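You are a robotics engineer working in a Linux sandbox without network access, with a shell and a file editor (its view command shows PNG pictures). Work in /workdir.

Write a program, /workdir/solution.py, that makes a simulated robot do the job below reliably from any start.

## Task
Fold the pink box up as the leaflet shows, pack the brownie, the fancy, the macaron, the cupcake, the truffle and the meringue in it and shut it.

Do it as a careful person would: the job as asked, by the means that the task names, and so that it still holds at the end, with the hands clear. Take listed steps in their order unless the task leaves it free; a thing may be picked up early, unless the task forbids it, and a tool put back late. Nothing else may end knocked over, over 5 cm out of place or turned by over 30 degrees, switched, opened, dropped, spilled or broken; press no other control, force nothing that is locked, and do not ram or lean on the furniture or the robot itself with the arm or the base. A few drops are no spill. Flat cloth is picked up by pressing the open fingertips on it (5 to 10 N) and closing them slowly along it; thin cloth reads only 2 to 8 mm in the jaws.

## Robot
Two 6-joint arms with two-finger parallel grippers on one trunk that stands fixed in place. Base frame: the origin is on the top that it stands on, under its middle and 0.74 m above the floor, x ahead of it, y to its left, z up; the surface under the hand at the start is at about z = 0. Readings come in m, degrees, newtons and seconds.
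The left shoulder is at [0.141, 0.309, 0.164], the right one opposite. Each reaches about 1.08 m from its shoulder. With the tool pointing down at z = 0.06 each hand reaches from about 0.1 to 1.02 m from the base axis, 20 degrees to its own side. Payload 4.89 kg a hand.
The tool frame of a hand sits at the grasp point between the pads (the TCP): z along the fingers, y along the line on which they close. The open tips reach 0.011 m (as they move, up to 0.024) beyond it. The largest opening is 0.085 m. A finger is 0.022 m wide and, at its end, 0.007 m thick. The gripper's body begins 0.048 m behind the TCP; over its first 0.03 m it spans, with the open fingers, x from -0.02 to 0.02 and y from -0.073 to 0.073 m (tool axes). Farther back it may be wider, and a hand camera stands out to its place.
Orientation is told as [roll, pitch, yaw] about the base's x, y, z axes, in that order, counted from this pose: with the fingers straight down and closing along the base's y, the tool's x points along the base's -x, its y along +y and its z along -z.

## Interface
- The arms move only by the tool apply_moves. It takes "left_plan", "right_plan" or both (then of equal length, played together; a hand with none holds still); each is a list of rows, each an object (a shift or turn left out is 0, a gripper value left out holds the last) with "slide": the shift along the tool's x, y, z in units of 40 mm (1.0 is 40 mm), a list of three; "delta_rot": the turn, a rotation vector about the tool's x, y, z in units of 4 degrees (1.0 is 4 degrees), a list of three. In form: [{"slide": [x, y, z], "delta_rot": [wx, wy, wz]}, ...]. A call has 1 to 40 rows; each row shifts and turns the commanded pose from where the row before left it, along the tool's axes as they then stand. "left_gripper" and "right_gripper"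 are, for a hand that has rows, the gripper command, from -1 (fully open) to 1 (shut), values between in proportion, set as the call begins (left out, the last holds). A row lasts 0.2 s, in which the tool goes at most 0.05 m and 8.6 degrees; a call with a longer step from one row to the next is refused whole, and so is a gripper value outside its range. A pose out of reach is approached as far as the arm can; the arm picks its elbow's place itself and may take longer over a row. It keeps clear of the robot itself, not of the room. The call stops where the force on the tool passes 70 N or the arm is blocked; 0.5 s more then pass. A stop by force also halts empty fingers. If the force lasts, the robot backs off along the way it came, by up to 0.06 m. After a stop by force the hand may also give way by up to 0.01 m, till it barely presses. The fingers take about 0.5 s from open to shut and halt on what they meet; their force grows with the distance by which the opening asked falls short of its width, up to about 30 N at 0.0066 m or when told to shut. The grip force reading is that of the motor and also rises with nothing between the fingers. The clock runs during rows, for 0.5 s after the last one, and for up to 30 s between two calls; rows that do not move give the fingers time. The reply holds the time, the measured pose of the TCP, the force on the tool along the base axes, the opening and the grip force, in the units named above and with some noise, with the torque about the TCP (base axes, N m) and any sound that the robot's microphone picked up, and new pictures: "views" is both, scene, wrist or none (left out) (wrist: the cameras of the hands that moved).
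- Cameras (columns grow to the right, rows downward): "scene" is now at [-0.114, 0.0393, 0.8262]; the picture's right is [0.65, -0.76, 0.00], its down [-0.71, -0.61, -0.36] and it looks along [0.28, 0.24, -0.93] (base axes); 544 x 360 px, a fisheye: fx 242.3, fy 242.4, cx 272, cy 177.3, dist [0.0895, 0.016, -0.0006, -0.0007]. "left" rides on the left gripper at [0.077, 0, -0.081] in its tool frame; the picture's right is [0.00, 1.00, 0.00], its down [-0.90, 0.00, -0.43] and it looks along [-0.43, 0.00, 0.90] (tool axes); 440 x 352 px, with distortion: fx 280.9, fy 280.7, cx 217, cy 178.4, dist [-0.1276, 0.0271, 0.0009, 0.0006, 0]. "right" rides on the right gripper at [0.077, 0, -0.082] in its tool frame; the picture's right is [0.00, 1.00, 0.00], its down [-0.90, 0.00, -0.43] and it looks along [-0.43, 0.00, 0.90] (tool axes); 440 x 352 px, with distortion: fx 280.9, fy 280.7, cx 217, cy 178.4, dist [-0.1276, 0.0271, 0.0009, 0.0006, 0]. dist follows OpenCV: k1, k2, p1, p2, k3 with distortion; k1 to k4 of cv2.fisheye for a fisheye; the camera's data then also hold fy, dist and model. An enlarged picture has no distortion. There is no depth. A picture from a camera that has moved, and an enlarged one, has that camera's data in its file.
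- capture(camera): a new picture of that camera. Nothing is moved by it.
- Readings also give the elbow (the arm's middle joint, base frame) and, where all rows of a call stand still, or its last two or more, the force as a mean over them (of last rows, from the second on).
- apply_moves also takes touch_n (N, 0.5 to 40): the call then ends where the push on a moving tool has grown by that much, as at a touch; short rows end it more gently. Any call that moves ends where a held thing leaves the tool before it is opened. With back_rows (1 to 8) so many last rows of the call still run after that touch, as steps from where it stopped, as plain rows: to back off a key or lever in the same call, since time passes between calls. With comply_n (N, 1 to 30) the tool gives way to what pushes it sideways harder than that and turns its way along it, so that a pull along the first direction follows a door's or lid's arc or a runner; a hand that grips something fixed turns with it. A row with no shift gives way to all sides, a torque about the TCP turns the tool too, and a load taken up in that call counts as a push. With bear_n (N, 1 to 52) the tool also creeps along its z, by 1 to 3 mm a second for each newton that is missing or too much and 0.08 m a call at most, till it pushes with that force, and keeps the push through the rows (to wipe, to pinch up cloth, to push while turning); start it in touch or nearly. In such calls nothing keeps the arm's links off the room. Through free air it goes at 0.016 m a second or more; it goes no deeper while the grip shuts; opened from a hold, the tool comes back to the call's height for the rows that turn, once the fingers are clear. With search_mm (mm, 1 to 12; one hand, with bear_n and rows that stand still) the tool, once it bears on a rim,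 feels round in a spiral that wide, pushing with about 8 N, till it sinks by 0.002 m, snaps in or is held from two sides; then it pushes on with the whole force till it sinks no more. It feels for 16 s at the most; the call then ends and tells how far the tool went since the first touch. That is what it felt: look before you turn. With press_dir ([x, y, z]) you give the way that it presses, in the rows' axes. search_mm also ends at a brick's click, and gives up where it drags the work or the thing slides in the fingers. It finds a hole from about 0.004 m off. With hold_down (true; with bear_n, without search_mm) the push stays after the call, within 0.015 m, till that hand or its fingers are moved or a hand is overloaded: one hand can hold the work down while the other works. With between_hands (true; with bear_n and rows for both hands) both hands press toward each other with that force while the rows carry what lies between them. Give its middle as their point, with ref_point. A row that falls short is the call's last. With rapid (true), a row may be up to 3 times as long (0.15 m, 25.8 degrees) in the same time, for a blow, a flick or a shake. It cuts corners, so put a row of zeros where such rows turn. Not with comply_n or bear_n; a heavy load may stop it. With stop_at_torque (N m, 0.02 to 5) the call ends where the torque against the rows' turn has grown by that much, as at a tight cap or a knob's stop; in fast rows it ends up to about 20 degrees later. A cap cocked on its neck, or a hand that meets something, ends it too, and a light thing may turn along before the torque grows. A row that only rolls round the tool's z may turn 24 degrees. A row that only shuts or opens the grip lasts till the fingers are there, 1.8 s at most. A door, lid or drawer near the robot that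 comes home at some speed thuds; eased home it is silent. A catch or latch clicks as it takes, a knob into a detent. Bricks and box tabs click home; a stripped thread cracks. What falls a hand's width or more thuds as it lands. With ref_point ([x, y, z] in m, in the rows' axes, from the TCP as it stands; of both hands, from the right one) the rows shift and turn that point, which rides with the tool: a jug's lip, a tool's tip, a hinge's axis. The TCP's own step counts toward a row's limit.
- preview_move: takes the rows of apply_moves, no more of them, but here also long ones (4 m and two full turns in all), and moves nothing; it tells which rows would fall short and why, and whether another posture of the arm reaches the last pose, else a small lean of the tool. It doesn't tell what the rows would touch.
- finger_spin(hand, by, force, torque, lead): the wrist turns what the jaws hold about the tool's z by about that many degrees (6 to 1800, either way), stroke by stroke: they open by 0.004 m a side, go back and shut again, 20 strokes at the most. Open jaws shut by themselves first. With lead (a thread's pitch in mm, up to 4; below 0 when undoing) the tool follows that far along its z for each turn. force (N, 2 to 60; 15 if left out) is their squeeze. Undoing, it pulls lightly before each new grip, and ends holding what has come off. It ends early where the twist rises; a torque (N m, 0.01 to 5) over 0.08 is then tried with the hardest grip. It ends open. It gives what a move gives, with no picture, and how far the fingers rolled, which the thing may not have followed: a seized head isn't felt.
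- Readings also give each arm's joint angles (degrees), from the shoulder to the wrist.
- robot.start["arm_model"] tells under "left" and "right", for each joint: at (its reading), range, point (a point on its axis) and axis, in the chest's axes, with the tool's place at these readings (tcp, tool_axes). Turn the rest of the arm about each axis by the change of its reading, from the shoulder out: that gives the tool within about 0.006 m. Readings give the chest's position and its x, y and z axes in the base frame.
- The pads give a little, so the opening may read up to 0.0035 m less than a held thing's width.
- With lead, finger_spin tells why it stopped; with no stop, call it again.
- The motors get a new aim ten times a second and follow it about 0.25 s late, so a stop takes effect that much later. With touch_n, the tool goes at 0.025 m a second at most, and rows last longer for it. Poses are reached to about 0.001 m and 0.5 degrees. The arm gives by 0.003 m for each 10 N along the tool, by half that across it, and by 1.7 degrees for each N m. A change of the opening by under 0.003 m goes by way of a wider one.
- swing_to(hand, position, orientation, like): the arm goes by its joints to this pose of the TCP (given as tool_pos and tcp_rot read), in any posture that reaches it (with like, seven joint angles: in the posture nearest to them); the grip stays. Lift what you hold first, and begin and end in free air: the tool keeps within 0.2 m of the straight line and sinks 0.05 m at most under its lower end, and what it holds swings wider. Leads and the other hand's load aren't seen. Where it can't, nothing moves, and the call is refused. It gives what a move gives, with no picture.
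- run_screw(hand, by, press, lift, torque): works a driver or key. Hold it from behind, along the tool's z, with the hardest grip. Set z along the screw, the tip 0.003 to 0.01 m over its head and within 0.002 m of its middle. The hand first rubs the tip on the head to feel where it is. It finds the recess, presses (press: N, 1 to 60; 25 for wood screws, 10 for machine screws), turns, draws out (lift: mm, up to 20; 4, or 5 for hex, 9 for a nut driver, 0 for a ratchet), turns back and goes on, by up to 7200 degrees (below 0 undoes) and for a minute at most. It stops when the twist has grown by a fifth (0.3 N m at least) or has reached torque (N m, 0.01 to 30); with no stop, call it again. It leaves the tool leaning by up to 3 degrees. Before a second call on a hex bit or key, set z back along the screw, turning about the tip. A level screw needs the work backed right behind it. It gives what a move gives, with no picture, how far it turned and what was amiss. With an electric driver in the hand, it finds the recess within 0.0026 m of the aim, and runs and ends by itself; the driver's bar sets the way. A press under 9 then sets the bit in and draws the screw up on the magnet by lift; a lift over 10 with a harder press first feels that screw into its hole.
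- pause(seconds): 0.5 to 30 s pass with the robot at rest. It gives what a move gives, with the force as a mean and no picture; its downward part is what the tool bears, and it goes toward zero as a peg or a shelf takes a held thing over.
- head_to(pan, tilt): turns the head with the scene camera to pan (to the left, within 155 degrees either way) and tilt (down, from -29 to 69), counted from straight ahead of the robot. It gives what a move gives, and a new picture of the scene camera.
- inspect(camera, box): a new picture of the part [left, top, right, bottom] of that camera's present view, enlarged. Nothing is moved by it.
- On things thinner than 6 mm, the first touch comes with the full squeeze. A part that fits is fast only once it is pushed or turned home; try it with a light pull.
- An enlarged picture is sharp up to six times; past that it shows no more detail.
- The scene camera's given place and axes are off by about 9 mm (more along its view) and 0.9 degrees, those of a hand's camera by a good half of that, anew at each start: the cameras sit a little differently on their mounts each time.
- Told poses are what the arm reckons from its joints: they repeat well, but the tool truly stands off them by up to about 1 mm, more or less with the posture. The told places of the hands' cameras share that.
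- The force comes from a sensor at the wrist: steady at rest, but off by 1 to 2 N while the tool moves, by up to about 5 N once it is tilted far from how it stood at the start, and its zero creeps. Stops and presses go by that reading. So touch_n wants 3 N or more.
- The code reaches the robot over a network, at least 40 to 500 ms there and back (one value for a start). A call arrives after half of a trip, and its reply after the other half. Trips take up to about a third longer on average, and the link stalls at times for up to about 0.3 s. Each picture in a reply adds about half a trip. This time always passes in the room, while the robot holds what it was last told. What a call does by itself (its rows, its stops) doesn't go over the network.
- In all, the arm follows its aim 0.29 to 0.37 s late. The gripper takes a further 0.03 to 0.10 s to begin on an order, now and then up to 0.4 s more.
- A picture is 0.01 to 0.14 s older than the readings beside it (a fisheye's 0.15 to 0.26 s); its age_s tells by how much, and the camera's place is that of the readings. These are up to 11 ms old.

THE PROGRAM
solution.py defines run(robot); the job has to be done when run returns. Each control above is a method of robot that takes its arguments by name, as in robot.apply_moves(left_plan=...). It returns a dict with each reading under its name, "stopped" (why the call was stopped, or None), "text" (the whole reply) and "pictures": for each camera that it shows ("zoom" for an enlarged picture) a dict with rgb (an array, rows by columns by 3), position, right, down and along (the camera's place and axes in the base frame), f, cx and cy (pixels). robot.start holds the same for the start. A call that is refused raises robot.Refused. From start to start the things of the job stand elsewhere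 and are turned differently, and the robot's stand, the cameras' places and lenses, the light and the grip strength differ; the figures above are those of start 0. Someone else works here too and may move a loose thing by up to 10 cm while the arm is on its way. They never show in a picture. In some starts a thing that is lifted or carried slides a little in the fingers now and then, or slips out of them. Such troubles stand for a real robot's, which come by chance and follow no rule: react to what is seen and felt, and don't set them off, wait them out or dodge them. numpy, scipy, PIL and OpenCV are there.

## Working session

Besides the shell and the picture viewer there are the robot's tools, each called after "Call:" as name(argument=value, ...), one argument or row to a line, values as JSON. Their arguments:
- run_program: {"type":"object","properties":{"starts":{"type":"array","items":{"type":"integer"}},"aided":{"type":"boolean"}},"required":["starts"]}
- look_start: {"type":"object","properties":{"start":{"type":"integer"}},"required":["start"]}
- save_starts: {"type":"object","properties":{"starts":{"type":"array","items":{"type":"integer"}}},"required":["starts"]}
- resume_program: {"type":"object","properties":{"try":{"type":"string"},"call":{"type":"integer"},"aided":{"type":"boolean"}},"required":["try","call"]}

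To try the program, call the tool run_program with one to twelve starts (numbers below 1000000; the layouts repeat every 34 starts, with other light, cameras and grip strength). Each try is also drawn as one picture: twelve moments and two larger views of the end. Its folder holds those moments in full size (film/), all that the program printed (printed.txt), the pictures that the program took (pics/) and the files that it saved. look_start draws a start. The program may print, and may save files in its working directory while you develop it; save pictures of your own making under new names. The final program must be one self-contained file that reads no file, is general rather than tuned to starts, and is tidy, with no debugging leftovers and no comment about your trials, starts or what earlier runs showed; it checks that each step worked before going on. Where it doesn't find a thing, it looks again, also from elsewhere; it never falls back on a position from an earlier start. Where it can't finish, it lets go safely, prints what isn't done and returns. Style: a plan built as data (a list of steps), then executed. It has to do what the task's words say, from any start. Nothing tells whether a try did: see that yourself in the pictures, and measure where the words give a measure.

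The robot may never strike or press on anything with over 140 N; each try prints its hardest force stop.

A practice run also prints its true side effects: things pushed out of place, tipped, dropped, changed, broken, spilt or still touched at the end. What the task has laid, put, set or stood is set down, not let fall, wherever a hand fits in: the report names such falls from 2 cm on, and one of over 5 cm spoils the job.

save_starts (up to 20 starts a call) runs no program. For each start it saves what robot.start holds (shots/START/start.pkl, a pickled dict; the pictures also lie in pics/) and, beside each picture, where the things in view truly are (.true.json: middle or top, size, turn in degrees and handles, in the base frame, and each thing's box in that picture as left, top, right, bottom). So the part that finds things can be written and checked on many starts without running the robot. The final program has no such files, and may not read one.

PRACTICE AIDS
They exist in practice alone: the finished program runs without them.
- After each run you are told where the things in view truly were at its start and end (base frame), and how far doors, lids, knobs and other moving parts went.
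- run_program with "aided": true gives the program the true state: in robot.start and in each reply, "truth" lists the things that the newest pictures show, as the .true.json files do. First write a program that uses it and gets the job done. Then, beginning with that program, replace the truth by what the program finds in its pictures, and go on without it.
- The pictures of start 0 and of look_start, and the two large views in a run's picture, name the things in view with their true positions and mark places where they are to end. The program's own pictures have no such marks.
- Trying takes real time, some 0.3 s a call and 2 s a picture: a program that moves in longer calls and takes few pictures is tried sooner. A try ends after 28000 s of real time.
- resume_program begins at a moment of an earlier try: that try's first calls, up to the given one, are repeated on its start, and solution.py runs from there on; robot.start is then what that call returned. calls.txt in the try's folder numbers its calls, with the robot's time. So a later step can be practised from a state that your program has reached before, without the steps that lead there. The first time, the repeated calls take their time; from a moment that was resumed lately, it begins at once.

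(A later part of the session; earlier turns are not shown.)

```bash
cd /workdir && sed -n 261,530p src/d_eyes.py
```

```text
def body_points(name):
    around = np.array([(cos(a), sin(a)) for a in np.arange(7.5, 360, 15)])
    corner = LOOKS[name].corner
    ring = np.sign(around) * (np.divide(SIZES[name], 2) - corner) + corner * around
    return np.array([(*point * share, z) for z, share in LOOKS[name].profile for point in ring])


def tone(rgb):
    return np.log(rgb + 12) @ np.float32([[1, 0, 1 / 3], [-1, -1, 1 / 3], [0, 1, 1 / 3]])


def table_tone(pictures):
    tones = []
    for picture in pictures:
        points, colours = picture.points(picture.grid(8)), read(picture.rgb, picture.grid(8))
        near = (np.abs(points[..., :2] - (160, 0)) < (220, 500)).all(-1)
        tones.append(tone(colours[near & picture.shows(points) & (pinkness(colours) < PINK)]))
    return np.median(np.concatenate(tones), 0)


class Sighting:
    """Looks for one thing in one picture."""

    def __init__(self, name, picture, table):
        self.name, self.picture, self.body = name, picture, body_points(name)
        tones = tone(cv2.GaussianBlur(picture.rgb, (0, 0), 0.8)) - table
        odds = {key: np.exp(-norm((tones - value) * np.float32([60, 60, 7]))) for key, value in TONES.items()}
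        total = sum(odds.values())
        own, trimming = (sum(odds[key] for key in keys) / total for keys in LOOKS[name][:2])
        self.layers = np.float32(tones * (2, 2, 1)), np.float32(own), np.float32(own + trimming)

    def merit(self, pose):
        """Near 1 where the thing's tones fill its outline and end sharply there."""
        hull = cv2.convexHull(np.float32(self.picture.pixels(carry(pose, self.body))))[:, 0]
        hull = np.append(hull, hull[:1], 0)
        run = np.append(0, np.cumsum(norm(np.diff(hull, axis=0))))
        rim = np.transpose([np.interp(np.arange(96) / 96 * run[-1], run, part) for part in hull.T])
        rings = rim.mean(0) + (rim - rim.mean(0)) * RINGS[:, None, None]
        tones, own, fitting = (read(layer, rings) for layer in self.layers)
        filled = fitting[:5].mean() * min(own[:5].mean() / 0.12, 1) - own[5:].mean()
        sharp = np.tanh(norm(tones[[3, 4]] - tones[[6, 5]]) / 0.4).mean()
        return filled * (0.55 + 0.7 * sharp)

    def settle(self, place):
        """The best place close to this one, and its merit."""
        cornered = 2 * LOOKS[self.name].corner < SIZES[self.name][1]
        shifts, yaws = ((-6, 0, 6), range(0, 180, 20)) if cornered else (range(-12, 13, 4), [0])
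        fits = []
        for again in range(3):
            starts = [np.array([place[0] + x, place[1] + y, yaw + 7 * again]) for x in shifts for y in shifts for yaw in yaws]
            start = max(starts, key=lambda start: self.merit(on_table(*start)))
            simplex = start + np.array([(-2, -2, 0), (3, 0, 0), (0, 3, 0), (0, 0, 8)])
            best = minimize(lambda place: -self.merit(on_table(*place * (1, 1, cornered))), start, method="Nelder-Mead",
                            options={"initial_simplex": simplex, "xatol": 0.2, "fatol": 1e-3, "maxfev": 120})
            place = best.x * (1, 1, cornered)
            fits.append((place, -best.fun))
            if not 0.2 < -best.fun < 0.8:
                break
        return max(fits, key=lambda fit: fit[1])

    def search(self, middle, span, free):
        """The best place within span of middle for which free(points) holds, and its merit."""
        ground = np.stack(np.meshgrid(*(np.arange(m - span, m + span, 2) for m in middle[:2]), [15]), -1)[:, :, 0]
        plan = np.uint8(read(self.layers[1], self.picture.pixels(ground)) > 0.5)
        plan = cv2.morphologyEx(plan, cv2.MORPH_CLOSE, np.ones((3, 3)))
        for outline in cv2.findContours(plan, cv2.RETR_LIST, cv2.CHAIN_APPROX_SIMPLE)[0]:
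            if np.ptp(outline, 0).max() < 40:
                cv2.fillConvexPoly(plan, cv2.convexHull(outline), 1)
        near, far = (cv2.GaussianBlur(np.float32(plan), (0, 0), SIZES[self.name][1] / n) for n in (7, 3.5))
        blobs = near - far
        peaks = (blobs == cv2.dilate(blobs, np.ones((11, 11)))) & (blobs > 0.06)
        peaks[peaks] = free(ground[peaks])
        spots = ground[peaks][np.argsort(-blobs[peaks])[:6]]
        return max(map(self.settle, spots), key=lambda fit: fit[1], default=(None, 0))


def fit_border(pictures, paleness, pale, dark, middle, spans):
    """The place where each of a model's pale points most surely shows paler than its dark neighbour."""
    images = [cv2.GaussianBlur(9 + tone(p.rgb) @ np.float32(paleness), (0, 0), 1) for p in pictures]
    spans, steps = np.array(spans, float), np.array([9.0, 12.0, 2.5])
    for _ in range(4):
        axes = [np.arange(-span, span + step / 2, step) for span, step in zip(spans, steps)]
        places = middle + np.stack(np.meshgrid(*axes), -1).reshape(-1, 3)
        turns = Rotation.from_rotvec(np.outer(places[:, 2], UP), degrees=True).as_matrix()
        sides = [np.einsum("nij,mj->nmi", turns, side) + places[:, None] * (1, 1, 0) for side in (pale, dark)]
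        merits = 0
        for picture, image in zip(pictures, images):
            a, b = (read(image, picture.pixels(side)) for side in sides)
            merits = merits + (np.tanh((a - b) / 0.3) * (np.minimum(a, b) > 2)).mean(1)
        middle, spans, steps = places[merits.argmax()], steps * 1.5, steps / 2
        pale, dark = (5 * pale + dark) / 6, (pale + 5 * dark) / 6
    return middle, merits.max()


def find_leaflet(picture):
    half, slope = LEAFLET_SIZE[1] / 2, np.array([sin(LEAFLET_SLOPE), 0, cos(LEAFLET_SLOPE)])
    border = [((0, y, 0), slope) for y in np.linspace(15 - half, half - 15, 16)]
    border += [(slope * up + (0, side * half, 0), (0, -side, 0)) for up in range(15, 130, 15) for side in (1, -1)]
    points, inward = np.moveaxis(border, 1, 0)
    return fit_border([picture], (-1, 1, 1), points + 10 * inward, points - 10 * inward, (350, -170, 0), (130, 300, 20))


def find_wall(pictures, leaflet):
    """The table's far edge, from where it shows to either side of the leaflet."""
    points = np.array([(0, y, 0) for y in range(-760, 480, 20) if abs(y - 1.25 * leaflet[1]) > 310])
    return fit_border(pictures, (-2, 2, 0), points + (14, 0, 0), points - (14, 0, 0), (650, 0, 0), (150, 0, 2.5))


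# ---------------------------------------------------------------- what the robot knows of the table

BOX_GROUND = (-250, -500), (330, 60)
SWEET_GROUND = (-100, -130), (620, 540)
LEAFLET_GROUND = (200, -620), (760, 200)


class Eyes:
    """Takes pictures and keeps track of the box, its creases and the sweets."""

    def __init__(self, robot, arms):
        self.robot, self.arms = robot, arms
        self.mounts = {camera: np.zeros(9) for camera in MOUNT_ERROR}
        self.tables = {}  # the table's tone in each camera
        self.fisheye = None
        self.place = None  # x, y and yaw of the box
        self.angles = {}
        self.worked = set()  # panels that a hand has been at
        self.fixed = set()  # creases that are locked
        self.sweets = {}  # x, y and yaw of each
        self.slip = 0  # how far the held sweet has slid down in the fingers

    def view(self, camera, ground=BOX_GROUND):
        """A picture from a hand, or an enlarged one of a part of the table from the head."""
        if camera == "scene":
            lens = self.fisheye
            corners = np.array([(x, y, 0) for x, _ in ground for _, y in ground]) / 1000 - lens["position"]
            corners = corners @ np.transpose([lens["right"], lens["down"], lens["along"]])
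            pixels = cv2.fisheye.distortPoints((corners[:, :2] / corners[:, 2:])[None], np.eye(3), np.array(lens["dist"]))[0]
            pixels = np.clip(pixels * lens["f"] + (lens["cx"], lens["cy"]), 0, np.subtract(lens["rgb"].shape[1::-1], 1))
            shot = self.robot.inspect(camera=camera, box=[int(p) for p in (*pixels.min(0), *pixels.max(0))])["pictures"]["zoom"]
        else:
            self.arms.wait(0.5)
            shot = self.robot.capture(camera=camera)["pictures"][camera]
        return Picture(camera, shot, *self.arms.body()).mount(self.mounts[camera])

    def box_views(self):
        return [self.view("scene")] + [self.view(hand) for hand in HANDS if self.arms.aim[hand][2, 3] < 250]

    def survey(self, pan):
        """Finds the flat blank and all round it with the head's camera."""
        self.fisheye = self.robot.head_to(pan=pan, tilt=68)["pictures"]["scene"]
        picture = self.view("scene")
        self.place = search_box(picture, {}, np.arange(-180, 180, 4))
        self.accept([picture], *self.locate([picture]))
        self.see_surroundings()

    def see_surroundings(self):
        pictures = [self.view("scene", ground) for ground in (SWEET_GROUND, LEAFLET_GROUND)]
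        self.tables["scene"] = table_tone(pictures[:1])
        leaflet, clearly = find_leaflet(pictures[1])
        wall, plainly = find_wall(pictures, leaflet)
        if clearly < 0.4 or plainly < 0.15:
            raise Trouble("the leaflet and the wall behind it are not to be seen")
        self.arms.leaflet, self.arms.wall = leaflet - (3, 0, 0), wall + (6, 0, 0)
        self.find_sweets(pictures[0])

    def calibrate(self, views):
        """Finds how the cameras sit from pictures of the flat blank."""
        def model(values):
            self.mounts = dict(zip(MOUNT_ERROR, values[3:].reshape(3, 9)))
            for picture in pictures:
                picture.mount(self.mounts[picture.camera])
            return box_poses(values[:3], {})

        pictures, earlier = views + [self.view("scene")], self.mounts
        values = fit_rim(pictures, model, np.append(self.place, np.zeros(27)),
                         np.concatenate([(50, 50, 10), *MOUNT_ERROR.values()]), (50, 35, 20, 10, 5, 3, 3))
        model(values)
        if min(share_seen([picture], values[:3], {}) for picture in pictures) < 0.4:
            self.mounts = earlier
            raise Trouble("the pictures of the blank do not agree")
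        self.tables["left"] = table_tone([view for view in views if view.camera == "left"])
        self.accept(pictures, values[:3], {})
        self.see_surroundings()

    def loose(self, angles):
        return [name for name, angle in angles.items() if abs(angle) > 5 and name not in self.fixed]

    def locate(self, pictures):
        """Fits the box where it is expected and, if it does not show well there, wherever it may have got to."""
        def fitted(place):
            place = fit_box(pictures[:1], place, self.angles, reaches=(24, 12))[0]
            return fit_box(pictures, place, self.angles, self.loose(self.angles), (9, 5, 3))

        fits = [fitted(self.place)]
        if share_seen(pictures, *fits[0]) < 0.7:
            fits.append(fitted(search_box(pictures[0], self.angles, self.place[2] + np.arange(-60, 61, 4))))
        return max(fits, key=lambda fit: agreement(pictures, *fit))

    def accept(self, pictures, place, angles):
        seen, due = edges_seen(pictures, place, angles, 7)
        self.quality = seen / due, due
        if seen < max(0.4 * due, 12):
            raise Trouble("the box does not show as it should")
        self.place = place
        self.arms.edges = box_edges(place, self.angles)

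    def see_box(self, *names):
        """Measures where the box is, and how the named panels stand."""
        pictures = self.box_views()
        place, angles = self.locate(pictures)
        for name in names:
            shapes = sorted(likely_shapes(name), key=lambda shape: -agreement(pictures, place, {**self.angles, **shape}))
            rivals = []
            for shape in shapes:
                if len(rivals) < 4 and all(abs(shape[name] - rival[name]) > 6 for rival in rivals):
                    rivals.append({**self.angles, **shape})
            place, angles = max((fit_box(pictures, place, rival, self.loose(rival), (7, 5, 3)) for rival in rivals),
                                key=lambda fit: agreement(pictures, *fit))
            self.angles = angles
        self.accept(pictures, place, angles)

    def find_box(self):
        """Measures the box anew, with each panel that has been worked on and is not locked."""
        worked = {*self.worked, *self.loose(self.angles)} - self.fixed - {"wall top", "inner wall", "back wall"}
        self.see_box(*(["lid"] if "lid" in worked else [name for name in PANELS if name in worked]))

    def fix(self, angles):
        self.angles.update(angles)
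        self.fixed.update(angles)

    def clear_ground(self, picture, points):
        """Whether points of the table are in plain view: not behind the robot, the leaflet or the wall."""
        sight = np.linspace(points, picture.pose[:3, 3], 40)
        return picture.shows(points) & (self.arms.to_furniture(sight).min(0) > 0) & (points[:, 0] > -190)

    def find_sweets(self, picture):
        """Notes each thing that the picture shows. What the head does not show counts as lost."""
        middle = picture.points(picture.lens[:2, 2])
        found = {name: Sighting(name, picture, self.tables[picture.camera]).search(middle, 520, partial(self.clear_ground, picture))
                 for name in LOOKS}
        if picture.camera == "scene":
            self.sweets = {}
        for name, (place, merit) in found.items():
            if merit > RECOGNISED and not any(m > merit and norm((p - place)[:2]) < 20 for p, m in found.values()):
                self.sweets[name] = place

    def see_sweet(self, name):
        """Where the left hand's camera shows a sweet, near where it was last; None if it does not."""
        sighting, expected = Sighting(name, self.view("left"), self.tables["left"]), self.sweets.pop(name)
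        place, merit = sighting.settle(expected)
        stayed = place, merit + 0.2 * (norm(place[:2] - expected[:2]) < 8)
        moved = sighting.search(expected, 160, lambda points: self.arms.to_furniture(points) > 0)
        place, merit = max(stayed, moved, key=lambda fit: fit[1])
        self.quality = merit, 0
        if merit > RECOGNISED:
            self.sweets[name] = place
        return self.sweets.get(name)

    def holds(self, name, in_hand):
        """Whether a sweet shows in the left hand's fingers, off the table."""
        sighting, pose = Sighting(name, self.view("left"), self.tables["left"]), self.arms.pose("left")
        merit, slip = max((sighting.merit(raised(pose @ frame((x, y, 0)) @ in_hand, -slip)), slip)
                          for slip in range(-2, 20, 2) for x in (-2, 0, 2) for y in range(-6, 7, 2))
        self.quality = merit, slip
        shows = merit > 0.33
        self.slip = slip if shows else 0
        return shows and slip < (pose @ in_hand)[2, 3] - 7
```

```bash
cd /workdir && sed -n 1,290p src/e_job.py
```

```text
# ---------------------------------------------------------------- the skills

HOLD_TURNS = [(yaw, lean, toward) for lean in (0, 15, 30, 45) for toward in (range(0, 360, 30) if lean else [0])
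              for yaw in (range(0, 360, 45) if lean < 40 else (toward, toward + 180))]
GRASP_HEIGHT = 2.5  # of the fingertips over what a sweet stands on
FIRM, LIGHT, EMPTY = 0.75, 0.45, 0.25  # grips, in N, far below what dents a sweet
Grip = namedtuple("Grip", "yaw lean width")
Load = namedtuple("Load", "name grip taken_at in_hand")


def rest(pose, rows):
    return [(pose, SLOW)] * rows


def spread_out(strokes, count=6):
    """A few poses of the strokes that lie far apart."""
    poses = np.array([pose for stroke in strokes for pose, _ in stroke])
    wrists = poses[:, :3] @ (60, 0, -150, 1)
    picks = [0]
    while len(picks) < count:
        picks.append(norm(wrists[:, None] - wrists[picks]).min(1).argmax())
    return poses[picks]


class Job:
    """The skills that the plan's steps name. Each raises Trouble unless it sees that it has worked."""

    def __init__(self, robot):
        self.arms = Arms(robot)
        self.eyes = Eyes(robot, self.arms)
        self.attempt = 0
        self.held = None
        self.gave_way = {name: [] for name in SWEETS}  # the yaws of grips that did not get firm

    # -- moving about the box

    def box(self):
        return on_table(*self.eyes.place)

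    def placed(self, stroke):
        return [(self.box() @ pose, pace) for pose, pace in stroke]

    def stroke(self, hand, stroke, width=None):
        self.arms.move({hand: self.placed(stroke)}, None if width is None else {hand: width})

    def hover(self, goals, widths):
        """Takes hands to poses over the box and parks any other."""
        self.arms.travel({**PARKED, **{h: self.box() @ pose for h, pose in goals.items()}}, widths)
        self.check_place()

    def check_place(self):
        expected = self.eyes.place
        self.eyes.see_box()
        if norm((self.eyes.place - expected) * (1, 1, 3)) > 20:
            raise Trouble("the box has been moved")

    def check_angle(self, name, least):
        self.eyes.see_box(name)
        if self.eyes.angles[name] < least:
            raise Trouble(f"the {name} stands at {self.eyes.angles[name]:.0f} degrees")

    def bring(self, station):
        """Moves the box to where the arms have room for the next fold."""
        flat = self.eyes.angles.get("left side", 0) < 70
        too_near = max(6 - self.arms.to_furniture(box_edges(station, self.eyes.angles)).min(), 0)
        station = np.subtract(station, (too_near, 0.0, 0.0))
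        for _ in range(5):
            if norm((self.eyes.place - station) * (1, 1, 3)) < (14 if flat else 8):
                return
            place = self.eyes.place
            stops = [station, np.append(station[:2], place[2]), np.append(place[:2], station[2])]
            stop = max(stops, key=lambda stop: min(self.room_to_drag([place, stop, station]), 0) // 5)
            (self.slide if flat else self.tow)(stop)
        raise Trouble("the box does not follow the hand")

    def swept(self, stops):
        """The edges of the box all along its way through these places."""
        return np.concatenate([box_edges(place, self.eyes.angles)
                               for a, b in zip(stops, stops[1:]) for place in np.linspace(a, b, 7)])

    def room_to_drag(self, stops):
        edges = self.swept(stops)
        standing = edges[edges[..., 2].max(1) > 10]
        return capsule_gaps(FEET, FEET_RADII, standing, 0).min(initial=self.arms.to_furniture(edges).min())

    def best_drag(self, grips, station):
        """The hand, pose and opening, out of these, with most room on the way to the station."""
        line = np.array([on_table(*p) for p in np.linspace(self.eyes.place, station, 8)])

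        def merit(choice):
            hand, pose, width = choice
            poses = np.concatenate([line @ pose, raised(line[[-1, 0]] @ pose, 65)])
            joints = arm_joints(hand, poses)
            wraps = np.abs(np.diff(joints[:8], axis=0)).max() > 90
            far = np.abs(joints[0] - arm_joints(hand, self.arms.aim[hand])).max()
            return min(self.arms.room_alone(hand, poses, width).min(), 40) - width / 8 - far / 50 - 99 * wraps

        return max(((hand, *grip) for hand in HANDS for grip in grips), key=merit)

    def drag_line(self, pose, station):
        return [(on_table(*p) @ pose, 15) for p in np.linspace(self.eyes.place, station, 5)]

    def slide(self, station):
        """Drags the flat blank by pressing two fingertips on a part that is far out of place."""
        spots = [((128, y), yaw, 26) for y in (106, -107) for yaw in range(0, 360, 45)]
        spots += [((127, 0), yaw, 80) for yaw in (0, 180)]
        if self.eyes.angles.get("left side", 0) > 5:
            spots = [((0, 105), yaw, 80) for yaw in (90, 270)]
        off = [norm(carry(self.box() - on_table(*station), (*spot, 0))) for spot, _, _ in spots]
        grips = [(tip_pose((*spot, CARD - 3.8), hand_axes(yaw), width), width)
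                 for (spot, yaw, width), far in zip(spots, off) if far > 0.6 * max(off)]
        hand, pose, width = self.best_drag(grips, station)
        self.hover({hand: raised(pose, 70)}, {hand: width})
        self.stroke(hand, [(raised(pose, 12), 30), (pose, 6)])
        line = self.drag_line(pose, station)
        self.arms.move({hand: line + [line[-1], (raised(line[-1][0], 70), 25)]})
        self.eyes.place = station
        self.eyes.see_box()

    def tow(self, station):
        """Drags the box by a wall that stands."""
        if "inner wall" in self.eyes.fixed:
            grips = [(wall_grasp(0, 30, yaw), 40) for yaw in (0, 180)]
        else:
            sides = [PANELS[side].crease[0] for side in ("left side", "right side") if self.eyes.angles.get(side, 0) > 70]
            grips = [(tip_pose((x, y, 30), hand_axes(yaw)), 40) for x in sides for y in (0, 40, -40) for yaw in (90, 270)]
        hand, pose, width = self.best_drag(grips, station)
        self.hover({hand: raised(pose, 55)}, {hand: width})
        for height in (30, 0):
            self.stroke(hand, [(raised(pose, height), 14)])
            self.check_place()
        self.pinch(hand, "wall")
        self.arms.move({hand: self.drag_line(pose, station)})
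        self.eyes.place = np.array(station, float)
        self.stroke(hand, rest(pose, 2) + [(raised(pose, 55), 28)], width)
        self.eyes.see_box()

    def hold_choices(self, worker, strokes, spots, shapes):
        """Poses in which the other hand can press on the spots, with the room and the cost of each."""
        arms, helper = self.arms, OTHER[worker]
        turns = [hand_axes(*t) for t in HOLD_TURNS]
        holds = np.array([tip_pose((*spot, CARD + tip_extent(axes, UP)), axes) for spot in spots for axes in turns])
        edges = np.concatenate([box_edges(self.eyes.place, {**self.eyes.angles, **s}) for s in shapes])
        edges = edges[edges[..., 2].max(1) > 10]
        joints = arm_joints(helper, self.box() @ holds)
        room, body = arms.room(helper, joints, 0)
        room = np.minimum(room, 2.5 * capsule_gaps(body[:, 8:], RADII[8:], edges, 0).min((1, 2)))
        holds, joints, body, room = (a[room > 0] for a in (holds, joints, body, room))
        if not len(holds):
            raise Trouble("no room to hold the box")

        def gap_to_worker(body, poses):
            working = arm_shape(worker, arm_joints(worker, self.box() @ poses), 0)[1]
            return capsule_gaps(body[:, None, :14], RADII[:14], working[:, :14], RADII[:14]).min((1, 2, 3))

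        room = np.minimum(room, gap_to_worker(body, spread_out(strokes)))
        for height in (30, 65):
            gaps, body = arms.room(helper, arm_joints(helper, raised(self.box() @ holds, height)), 0)
            ends = np.array([strokes[0][0][0], strokes[-1][-1][0]])
            room = np.minimum.reduce([room, gaps, gap_to_worker(body, ends)])
        far = np.abs(joints - arm_joints(helper, arms.aim[helper])).max(1)
        return holds, room, 9 * (1 + holds[:, 2, 2]) + far / 50

    def hold_for(self, worker, strokes, spots, shapes, width=0):
        """Takes the worker to the start of its strokes and presses the box down with the other hand."""
        helper = OTHER[worker]
        holds, room, cost = self.hold_choices(worker, strokes, spots, shapes)
        for enough in (30, 40, 50, 60):
            best = (np.minimum(room, enough + 10 * self.attempt) - cost).argmax()
            hold = holds[best]
            cost = cost + 99 * (norm(holds[:, :3, 2] - hold[:3, 2]) < 0.01)
            self.hover({worker: strokes[0][0][0], helper: raised(hold, 65)}, {worker: width, helper: 0})
            down = [(raised(hold, 8), 30), (raised(hold, -9), 9)]
            work = strokes[0][:1] * 2 + sum(strokes, [])
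            if self.arms.allowed({helper: self.placed(down), worker: self.placed(work)}):
                self.stroke(helper, down)
                if self.arms.force(helper)[2] < 8:
                    raise Trouble("the hand does not bear on the box")
                return
        raise Trouble("no room for both hands")

    def lift_off(self, hand, height=74):
        self.arms.move({hand: [(raised(self.arms.aim[hand], height), 38)]})

    # -- folding

    def survey(self):
        if not self.attempt:
            self.arms.move({h: [(raised(p, max(370 - p[2, 3], 0)), FAST)] for h, p in self.arms.aim.items()})
        self.arms.travel(ASIDE, {"left": 0, "right": 0})
        self.eyes.survey(pan=-8 * self.attempt)

    def calibrate(self):
        """Looks at the flat blank from all round, to learn how the cameras really sit."""
        spots = np.array([(x, y) for x in range(-30, 151, 30) for y in range(-130, 141, 30)])
        rounds = (0, 150, (90, 110)), (90, 75, (120, -130)), (180, 130, (120, -100)), (270, 75, (90, 140))
        views = []
        for hand in HANDS:
            for yaw, height, aim in rounds[::1 if hand == "right" else -1]:
                poses = self.box() @ np.array([tip_pose((*spot, height), hand_axes(yaw)) for spot in spots])
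                room = self.arms.room_alone(hand, poses, 0)
                best = (np.minimum(room, 50) - norm(spots - aim) / 8).argmax()
                if room[best] > 20:
                    self.arms.travel({**PARKED, hand: poses[best]}, {hand: 0})
                    views.append(self.eyes.view(hand))
        if sum(view.camera == "left" for view in views) < 2:
            raise Trouble("no room to look at the blank")
        self.arms.travel(ASIDE)
        self.eyes.calibrate(views)

    def stands(self, name, least):
        """Whether a second look has shown that a fold did work after all."""
        return self.attempt and self.eyes.angles.get(name, 0) >= least

    def fold_panel(self, name, station, hand, style, along, bend, spots, least):
        if self.stands(name, least):
            return
        self.bring(station)
        strokes = style(name, along, min(bend + 3 * self.attempt, 172))
        self.hold_for(hand, strokes, spots, [{name: 45}, {name: 90}])
        self.eyes.worked.add(name)
        self.stroke(hand, strokes[0])
        self.stroke(hand, strokes[1])
        if bend > 90 + SPRING_BACK:
            self.arms.wait(CREEP_TIME - 0.5)
        self.stroke(hand, strokes[2])
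        self.lift_off(OTHER[hand])
        self.check_angle(name, least)

    def fold_ear(self, name, station, hand, yaw, spots):
        """Pinches an ear from above and twists it in."""
        if self.stands(name, 85):
            return
        self.bring(station)
        self.eyes.see_box(name)
        angle = self.eyes.angles[name]
        strokes = ear_strokes(name, yaw, angle + 22 * (angle < 0), 92 + SPRING_BACK + 2 * self.attempt)
        self.hold_for(hand, strokes, spots, [{}, {name: 45}, {name: 90}, {name: 150}], 64 if angle < 30 else 36)
        self.stroke(hand, strokes[0])
        self.check_place()
        self.eyes.worked.add(name)
        self.pinch(hand, name)
        self.stroke(hand, strokes[1])
        self.arms.wait(CREEP_TIME - 0.5)
        self.stroke(hand, strokes[2])
        self.stroke(hand, strokes[3], 22)
        self.lift_off(OTHER[hand])
        self.check_angle(name, 85)

    def pinch(self, hand, name):
        self.arms.set_jaws(hand, 0)
        if not 0.7 < self.arms.opening(hand) < 10:
            raise Trouble(f"the {name} is not between the fingers")

    def fold_front(self, station, spots):
        """Raises the front wall, rolls the inner wall over the ears and presses its tabs home."""
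        if not self.locked():
            self.roll_front(station, spots)
            self.press_tabs()
        self.eyes.fix({name: 90 for name in ("front wall", "wall top", "inner wall", "left side", "right side",
                                             "left front ear", "right front ear")})
        self.eyes.see_box()

    def locked(self):
        """Whether both tabs of the inner wall have clicked home."""
        return self.arms.clicks >= 2

    def roll_front(self, station, spots):
        self.bring(station)
        lift, roll = front_strokes(), roll_strokes(46 if self.eyes.angles.get("wall top", 0) > 30 else 76)
        self.hold_for("left", lift + roll[:1], spots, [{"front wall": 90, "wall top": 22, "inner wall": 32}])
        self.eyes.worked.add("front wall")
        self.stroke("left", lift[0])
        self.stroke("left", lift[1] + lift[2])
        self.check_angle("front wall", 30)
        self.stroke("left", roll[0], ROLL_WIDTHS[0])
        self.lift_off("right", 25)
        self.arms.edges = box_edges(self.eyes.place, {**self.eyes.angles, "front wall": 90, "inner wall": 50})
        self.arms.travel({"right": PARKED["right"]})
        self.eyes.angles.update({"wall top": 50, "inner wall": 40})
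        self.stroke("left", roll[1], ROLL_WIDTHS[1])

    def seat_tabs(self):
        """Shuts the jaws on the double wall by steps, so that the tabs drop into their slots on the way."""
        low = wall_grasp(0, 11)
        for width, lean in ((12, 0), (9, 0), (6, 0), (3, 0), (0, 0), (0, 6), (0, 10)):
            self.stroke("left", [(wall_grasp(0, 11, lean=lean), 5)] * 2 + rest(low, 2), width)
            if self.arms.opening("left") < 9.3:
                self.stroke("left", rest(low, 2), max(width + 3.2, 10))
                return self.arms.grip("left") < 0.45
```

```bash
cd /workdir && sed -n 291,520p src/e_job.py; cat src/f_plan.py
```

```text
        return False

    def press_tabs(self):
        """Seats the tabs, then presses on the wall's top till both have clicked."""
        above, high = wall_grasp(0, 75), wall_grasp(0, 21)
        for _ in range(4):
            if not self.seat_tabs():
                # Tabs that hang over the floor are drawn down by the grip.
                self.stroke("left", [(high, 5)], 8)
                self.stroke("left", rest(high, 4) + [(wall_grasp(0, 9), 2)], 0)
                continue
            self.stroke("left", [(wall_grasp(0, 66), 20)])
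            for z in (51, 49.5, 48):
                if not self.locked():
                    self.stroke("left", [(wall_grasp(0, z), 3)], 0)
            self.stroke("left", [(above, 20)])
            if self.locked():
                return
            self.stroke("left", rest(above, 2) + [(wall_grasp(0, 11), 16)], ROLL_WIDTHS[0])
        raise Trouble("the tabs did not click home")

    def shut_lid(self, station):
        """Swings the lid over and tucks its flap in, whose spring then keeps it shut."""
        shut, ready = {"left": 0, "right": 0}, at_front(110, 110, 18)
        if self.eyes.angles.get("back wall", 0) < 20:
            self.bring(station)
            swing = lid_stroke()
            self.hover({"left": at_front(70, 100, 22), "right": swing[0][0]}, shut)
            self.stroke("left", [(at_front(70, 64, 22), 20), (at_front(70, 53.5, 22), 5)])
            self.eyes.worked.add("lid")
            self.stroke("right", swing)
            self.stroke("left", [(at_front(70, 64, 22), 6), (ready, 20)])
        else:
            self.hover({"left": frame((0, 25, 0)) @ ready, "right": at_back(90, 150)}, shut)
            self.stroke("right", [(at_back(90, 110), 20)] + over_hinge(90, 41))
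            self.stroke("left", [(ready, 12)])
        for hand, stroke, width in tuck_strokes():
            self.stroke(hand, stroke, width)
        self.arms.wait(CREEP_TIME)
        self.stroke("left", [(at_front(45, 62, 0), 4), (at_front(70, 130), 35)])
        self.stroke("right", [(at_back(20, 46), 7), (at_back(10, 130), 30)])
        self.eyes.angles.update({"back wall": 88, "lid": 92, "lid flap": 86})
        self.check_shut()

    def check_shut(self):
        self.eyes.see_box("lid")
        slope = 180 - self.eyes.angles["back wall"] - self.eyes.angles["lid"]
        if slope > 5:
            raise Trouble(f"the lid stands open by {slope:.0f} degrees")

    # -- the sweets

    def grasp_pose(self, grip, spot, yaw, floor=0):
        axes = hand_axes(yaw, grip.lean, yaw)
        depth = (15 - GRASP_HEIGHT - tip_extent(axes, UP)) / cos(grip.lean)
        return tip_pose(np.array([spot[0], spot[1], floor + 15]) + axes[:, 2] * depth, axes, grip.width)

    def room_to_reach(self, poses, width):
        both = self.arms.room_alone("left", np.concatenate([poses, raised(poses, 70)]), width)
        return both.reshape(2, -1).min(0)

    def way_to(self, poses):
        return np.abs(arm_joints("left", poses) - arm_joints("left", self.arms.aim["left"])).max(1)

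    def best_grip(self, name):
        if name not in self.eyes.sweets:
            self.search(name)
        sweet, (*spot, yaw) = SWEETS[name], self.eyes.sweets[name]
        others = np.array([[(*p[:2], 0), (*p[:2], 12)] for n, p in self.eyes.sweets.items() if n != name])
        grips = [Grip(yaw + a, lean, sweet.length if a % 180 else sweet.width)
                 for a in range(0, 360, 90 if sweet.cornered else 15)
                 for lean in (0, 12, -12, 20, -20, 30, -30, 40, -40, 50)]
        poses = np.array([self.grasp_pose(g, spot, g.yaw) for g in grips])
        hand = arm_shape("left", arm_joints("left", poses), 60)[1][:, 8:]
        beside = np.minimum(capsule_gaps(hand, RADII[8:], others.reshape(-1, 2, 3), 28).min((1, 2), initial=99),
                            capsule_gaps(hand, RADII[8:], self.arms.edges, 0).min((1, 2)))
        room = np.minimum(self.room_to_reach(poses, 60), 25 + 2 * beside)
        cost = [abs(g.lean) / 4 + (g.width - sweet.width) / 3 + 5 * (abs(g.lean) > 20)
                + 30 * sum(abs(cos(g.yaw - soft)) for soft in self.gave_way[name]) for g in grips]
        return grips[np.argmax(np.minimum(room, 32 + 8 * self.attempt) - cost - self.way_to(poses) / 90)]

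    def squeeze(self, widths):
        """Uses up widths till the left hand grips. It shuts to each in a short stroke, which lands softly."""
        while widths:
            width = widths.pop(0)
            for slack in (3.2, 0):
                self.arms.set_jaws("left", width + slack)
            if self.arms.grip("left") > (FIRM if widths else LIGHT):
                return True
        return False

    def approach(self, name):
        """Brings the open fingers down round a sweet, and starts over if it is moved meanwhile."""
        arms, sweet = self.arms, SWEETS[name]
        for _ in range(5):
            grip = self.best_grip(name)
            spot = first = self.eyes.sweets[name]
            arms.travel({**PARKED, "left": raised(self.grasp_pose(grip, spot, grip.yaw), 70)}, {"left": grip.width + 18})
            for slack, height, pace in ((25, sweet.height + 4, 14), (9, 0, 2), (9, None, None)):
                found = self.eyes.see_sweet(name)
                if found is None or max(norm(found[:2] - spot[:2]), abs(twist_between(sweet, found, spot))) > slack:
                    break
                if height is None:
                    return Load(name, grip, arms.aim["left"], np.linalg.inv(arms.aim["left"]) @ on_table(*spot))
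                spot = found
                pose = raised(self.grasp_pose(grip, spot, grip.yaw + twist_between(sweet, spot, first)), height)
                across = raised(pose, arms.aim["left"][2, 3] - pose[2, 3])
                arms.move({"left": [(across, 14), (pose, pace), (pose, pace)]}, **({} if height else {"touch_n": 3.5}))
            self.lift_off("left", max(95 - arms.aim["left"][2, 3], 1))
        raise Trouble(f"the {name} does not stay where it was seen")

    def pick(self, name):
        """Takes a sweet up with a light grip. One that gives way is taken by its other sides next time."""
        arms, sweet = self.arms, SWEETS[name]
        _, grip, pose, in_hand = load = self.approach(name)
        deeper = 0.6 * max(len(self.gave_way[name]) - 1, 0)
        widths = list(grip.width - sweet.squeezes - deeper * np.linspace(0, 1, len(sweet.squeezes)))
        arms.set_jaws("left", grip.width + 8)
        while self.squeeze(widths):
            arms.move({"left": [(raised(pose, 15), 6)]})
            if arms.grip("left") > EMPTY and self.eyes.holds(name, in_hand):
                self.held = load
                del self.eyes.sweets[name]
                arms.move({"left": [(raised(pose, 58), 20)]})
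                return grip
            arms.move({"left": [(raised(pose, 5), 5)]})
            arms.move({"left": rest(raised(pose, 5), 2) + [(pose, 5)]}, {"left": grip.width + 8})
        self.gave_way[name].append(grip.yaw)
        arms.set_jaws("left", grip.width + 8)
        raise Trouble(f"the grip on the {name} does not get firm")

    def still_held(self):
        return self.held and (self.eyes.holds(self.held.name, self.held.in_hand) or self.arms.grip("left") > EMPTY)

    def put(self, pose):
        """Sets the held sweet down and lets go of it."""
        arms, (name, grip, _, in_hand) = self.arms, self.held
        if not self.still_held():
            raise Trouble(f"the {name} has slipped out of the fingers")
        arms.move({"left": [(raised(pose, 50), 25), (raised(pose, self.eyes.slip + 10), 20),
                            (raised(pose, max(self.eyes.slip - 2, 0)), 5)]})
        self.held = None
        for slack in (5, 9, 13):
            arms.set_jaws("left", grip.width + slack)
            if arms.grip("left") < EMPTY:
                break
        arms.move({"left": [(raised(pose, 30), 15), (raised(pose, 75), 25)]})
        spot = self.eyes.sweets[name] = np.append((pose @ in_hand)[:2, 3], 0)
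        found = self.eyes.see_sweet(name)
        if found is None or norm(found[:2] - spot[:2]) > 22:
            raise Trouble(f"the {name} is not where it was set down")

    def set_aside(self, name, zone):
        """Moves a sweet to the nearest free spot outside the zone where the hand can stand upright."""
        grip = self.pick(name)
        spots = np.array([(x, y) for x in range(120, 420, 20) for y in range(40, 320, 20)])
        others = np.array([p[:2] for p in self.eyes.sweets.values()]).reshape(-1, 2)
        poses = np.array([self.grasp_pose(grip, spot, grip.yaw, 0.5) for spot in spots])
        upright = np.array([tip_pose((*spot, GRASP_HEIGHT), hand_axes(-45)) for spot in spots])
        room = np.minimum.reduce([norm(spots[:, None] - others).min(1, initial=999) - 60,
                                  norm(spots[:, None] - zone).min(1) - 50,
                                  self.room_to_reach(poses, 60), self.room_to_reach(upright, 60)])
        pose = poses[(np.minimum(room, 40) - norm(spots - self.held.taken_at[:2, 3]) / 50).argmax()]
        self.arms.travel({"left": raised(pose, 58)})
        self.put(pose)

    def ground(self, stops):
        """Points of the table that the box passes over on its way through these places."""
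        edges = self.swept(stops)
        return np.linspace(edges[:, 0, :2], edges[:, 1, :2], 6).reshape(-1, 2)

    def make_room(self, stations):
        """Clears the ground that the box and the fingers round it will cover."""
        zone = self.ground([self.eyes.place, *stations])
        for name in SWEETS:
            if name in self.eyes.sweets and norm(zone - self.eyes.sweets[name][:2]).min() < 58:
                self.set_aside(name, zone)

    def search(self, name):
        """Looks for a sweet from above the table, then from closer by with a hand's camera."""
        self.arms.travel(ASIDE)
        self.eyes.find_sweets(self.eyes.view("scene", SWEET_GROUND))
        for spot in ((330, 400), (330, 200), (330, 40), (150, 120), (170, -100)):
            if name not in self.eyes.sweets:
                self.arms.travel({"left": frame((*spot, 330), hand_axes(-60))})
                self.eyes.find_sweets(self.eyes.view("left"))
        if name not in self.eyes.sweets:
            raise Trouble(f"the {name} is nowhere to be seen")

    def pack(self, name, station, column, row):
        self.bring(station)
        if abs(self.best_grip(name).lean) > 20:
            self.set_aside(name, self.ground([self.eyes.place] * 2))
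        grip = self.pick(name)
        spot = (column * (68 - grip.width / 2), row)
        poses = np.array([self.grasp_pose(grip, spot, yaw + 90 * column, CARD + 0.5) for yaw in (0, 180)])
        outward = dot(poses[:, :2, 2], np.sign(spot)) < -0.3
        room = self.room_to_reach(self.box() @ poses, grip.width)
        pose = poses[(np.minimum(room, 32) - 15 * outward - self.way_to(self.box() @ poses) / 90).argmax()]
        self.hover({"left": raised(pose, 75)}, None)
        self.put(self.box() @ pose)

    # -- when something has gone wrong

    def let_go(self):
        """Sets down what is held, opens the fingers and lifts the hands clear."""
        arms = self.arms
        if self.still_held():
            self.lift_off("left", max(100 - arms.aim["left"][2, 3], 1))
            arms.travel({"left": raised(self.held.taken_at, 58)})
            self.put(self.held.taken_at)
        self.held = None
        for hand in sorted(HANDS, key=lambda h: -arms.aim[h][2, 3]):
            if arms.aim[hand][2, 3] < 95:
                gap = arms.opening(hand)
                arms.set_jaws(hand, 60 if 0.7 < gap < 25 else gap + 4)
                self.lift_off(hand, 105 - arms.aim[hand][2, 3])

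    def recover(self):
        self.let_go()
        self.arms.travel(ASIDE)
        if self.arms.wall is not None:
            self.eyes.see_surroundings()
            self.eyes.find_box()

    def withdraw(self):
        self.arms.travel(PARKED)
        self.check_shut()


# ---------------------------------------------------------------- the plan

Step = namedtuple("Step", "goal skill settings")
ATTEMPTS = 5


def spots(xs, ys):
    return [(x, y) for x in xs for y in ys]


def build_plan():
    """Stations are places (x, y, yaw) of the box, between the robot's feet, where a fold has room."""
    first, second, third, fourth, fifth = (80, -195, 0), (97, -184, 7), (55, -195, 18), (52, -185, -64), (108, -182, -35)
    packing = (135, -190, -90)

    def panel(name, station, hand, style, along, bend, least, xs, ys):
        return Step(f"fold the {name}", Job.fold_panel, dict(
            name=name, station=station, hand=hand, style=style, along=along, bend=bend, least=least, spots=spots(xs, ys)))

    def ear(name, station, hand, yaw, xs, ys):
        return Step(f"fold the {name}", Job.fold_ear, dict(name=name, station=station, hand=hand, yaw=yaw, spots=spots(xs, ys)))

    def sweet(name, column, row):
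        return Step(f"pack the {name}", Job.pack, dict(name=name, station=packing, column=column, row=row))

    return [
        Step("find the things", Job.survey, {}),
        Step("measure the blank", Job.calibrate, {}),
        Step("make room for folding", Job.make_room, dict(stations=[first, second, third, fourth, fifth])),
        panel("left side", first, "left", fold_strokes, 0, 168, 84, (-70, -50), (0,)),
        panel("right side", second, "right", fold_strokes, 20, 168, 84, (60, 40), (10,)),
        ear("right front ear", third, "right", 90, (30, 70), (-105, -140)),
        ear("left back ear", third, "left", 270, (-80, -55), (105, 125)),
        ear("left front ear", fourth, "left", 270, (0, 35), (-105, -45)),
        ear("right back ear", fourth, "right", 90, (-70, 0), (160,)),
        Step("raise and lock the front wall", Job.fold_front, dict(station=fifth, spots=spots((-20, 0, 20), (-55,)))),
        panel("left lid wing", (108, -197, -116), "right", hook_strokes, -26, 160, 85, (-20, 0, 20), (-160,)),
        panel("right lid wing", (106, -150, -62), "right", hook_strokes, -26, 161, 85, (20, 60), (-160, -190)),
        panel("lid flap", (146, -198, -98), "right", hook_strokes, 0, 103, 38, (0, 20, 40), (-165, -185)),
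        sweet("brownie", -1, -38),
        sweet("fancy", 1, -38),
        sweet("macaron", -1, 32),
        sweet("cupcake", 1, 32),
        sweet("truffle", 0, -45),
        sweet("meringue", 0, 22),
        Step("shut the lid", Job.shut_lid, dict(station=(106, -195, -90))),
        Step("take the hands away", Job.withdraw, {}),
    ]


def carry_out(job, step):
    """Tries a step, with a fresh look after each failure. Tells whether it has worked."""
    for job.attempt in range(ATTEMPTS):
        try:
            if job.attempt:
                job.recover()
            step.skill(job, **step.settings)
            return True
        except (Trouble, job.arms.robot.Refused) as trouble:
            print(f"Could not {step.goal}: {trouble}.")
    return False


def run(robot):
    job, plan = Job(robot), build_plan()
    while plan and carry_out(job, plan[0]):
        plan.pop(0)
    if not plan:
        return print("The box is folded, packed and shut.")
    try:
        job.let_go()
    except (Trouble, robot.Refused) as trouble:
        print(f"Could not lift the hands clear: {trouble}.")
    print("Not done:", "; ".join(step.goal for step in plan))
```

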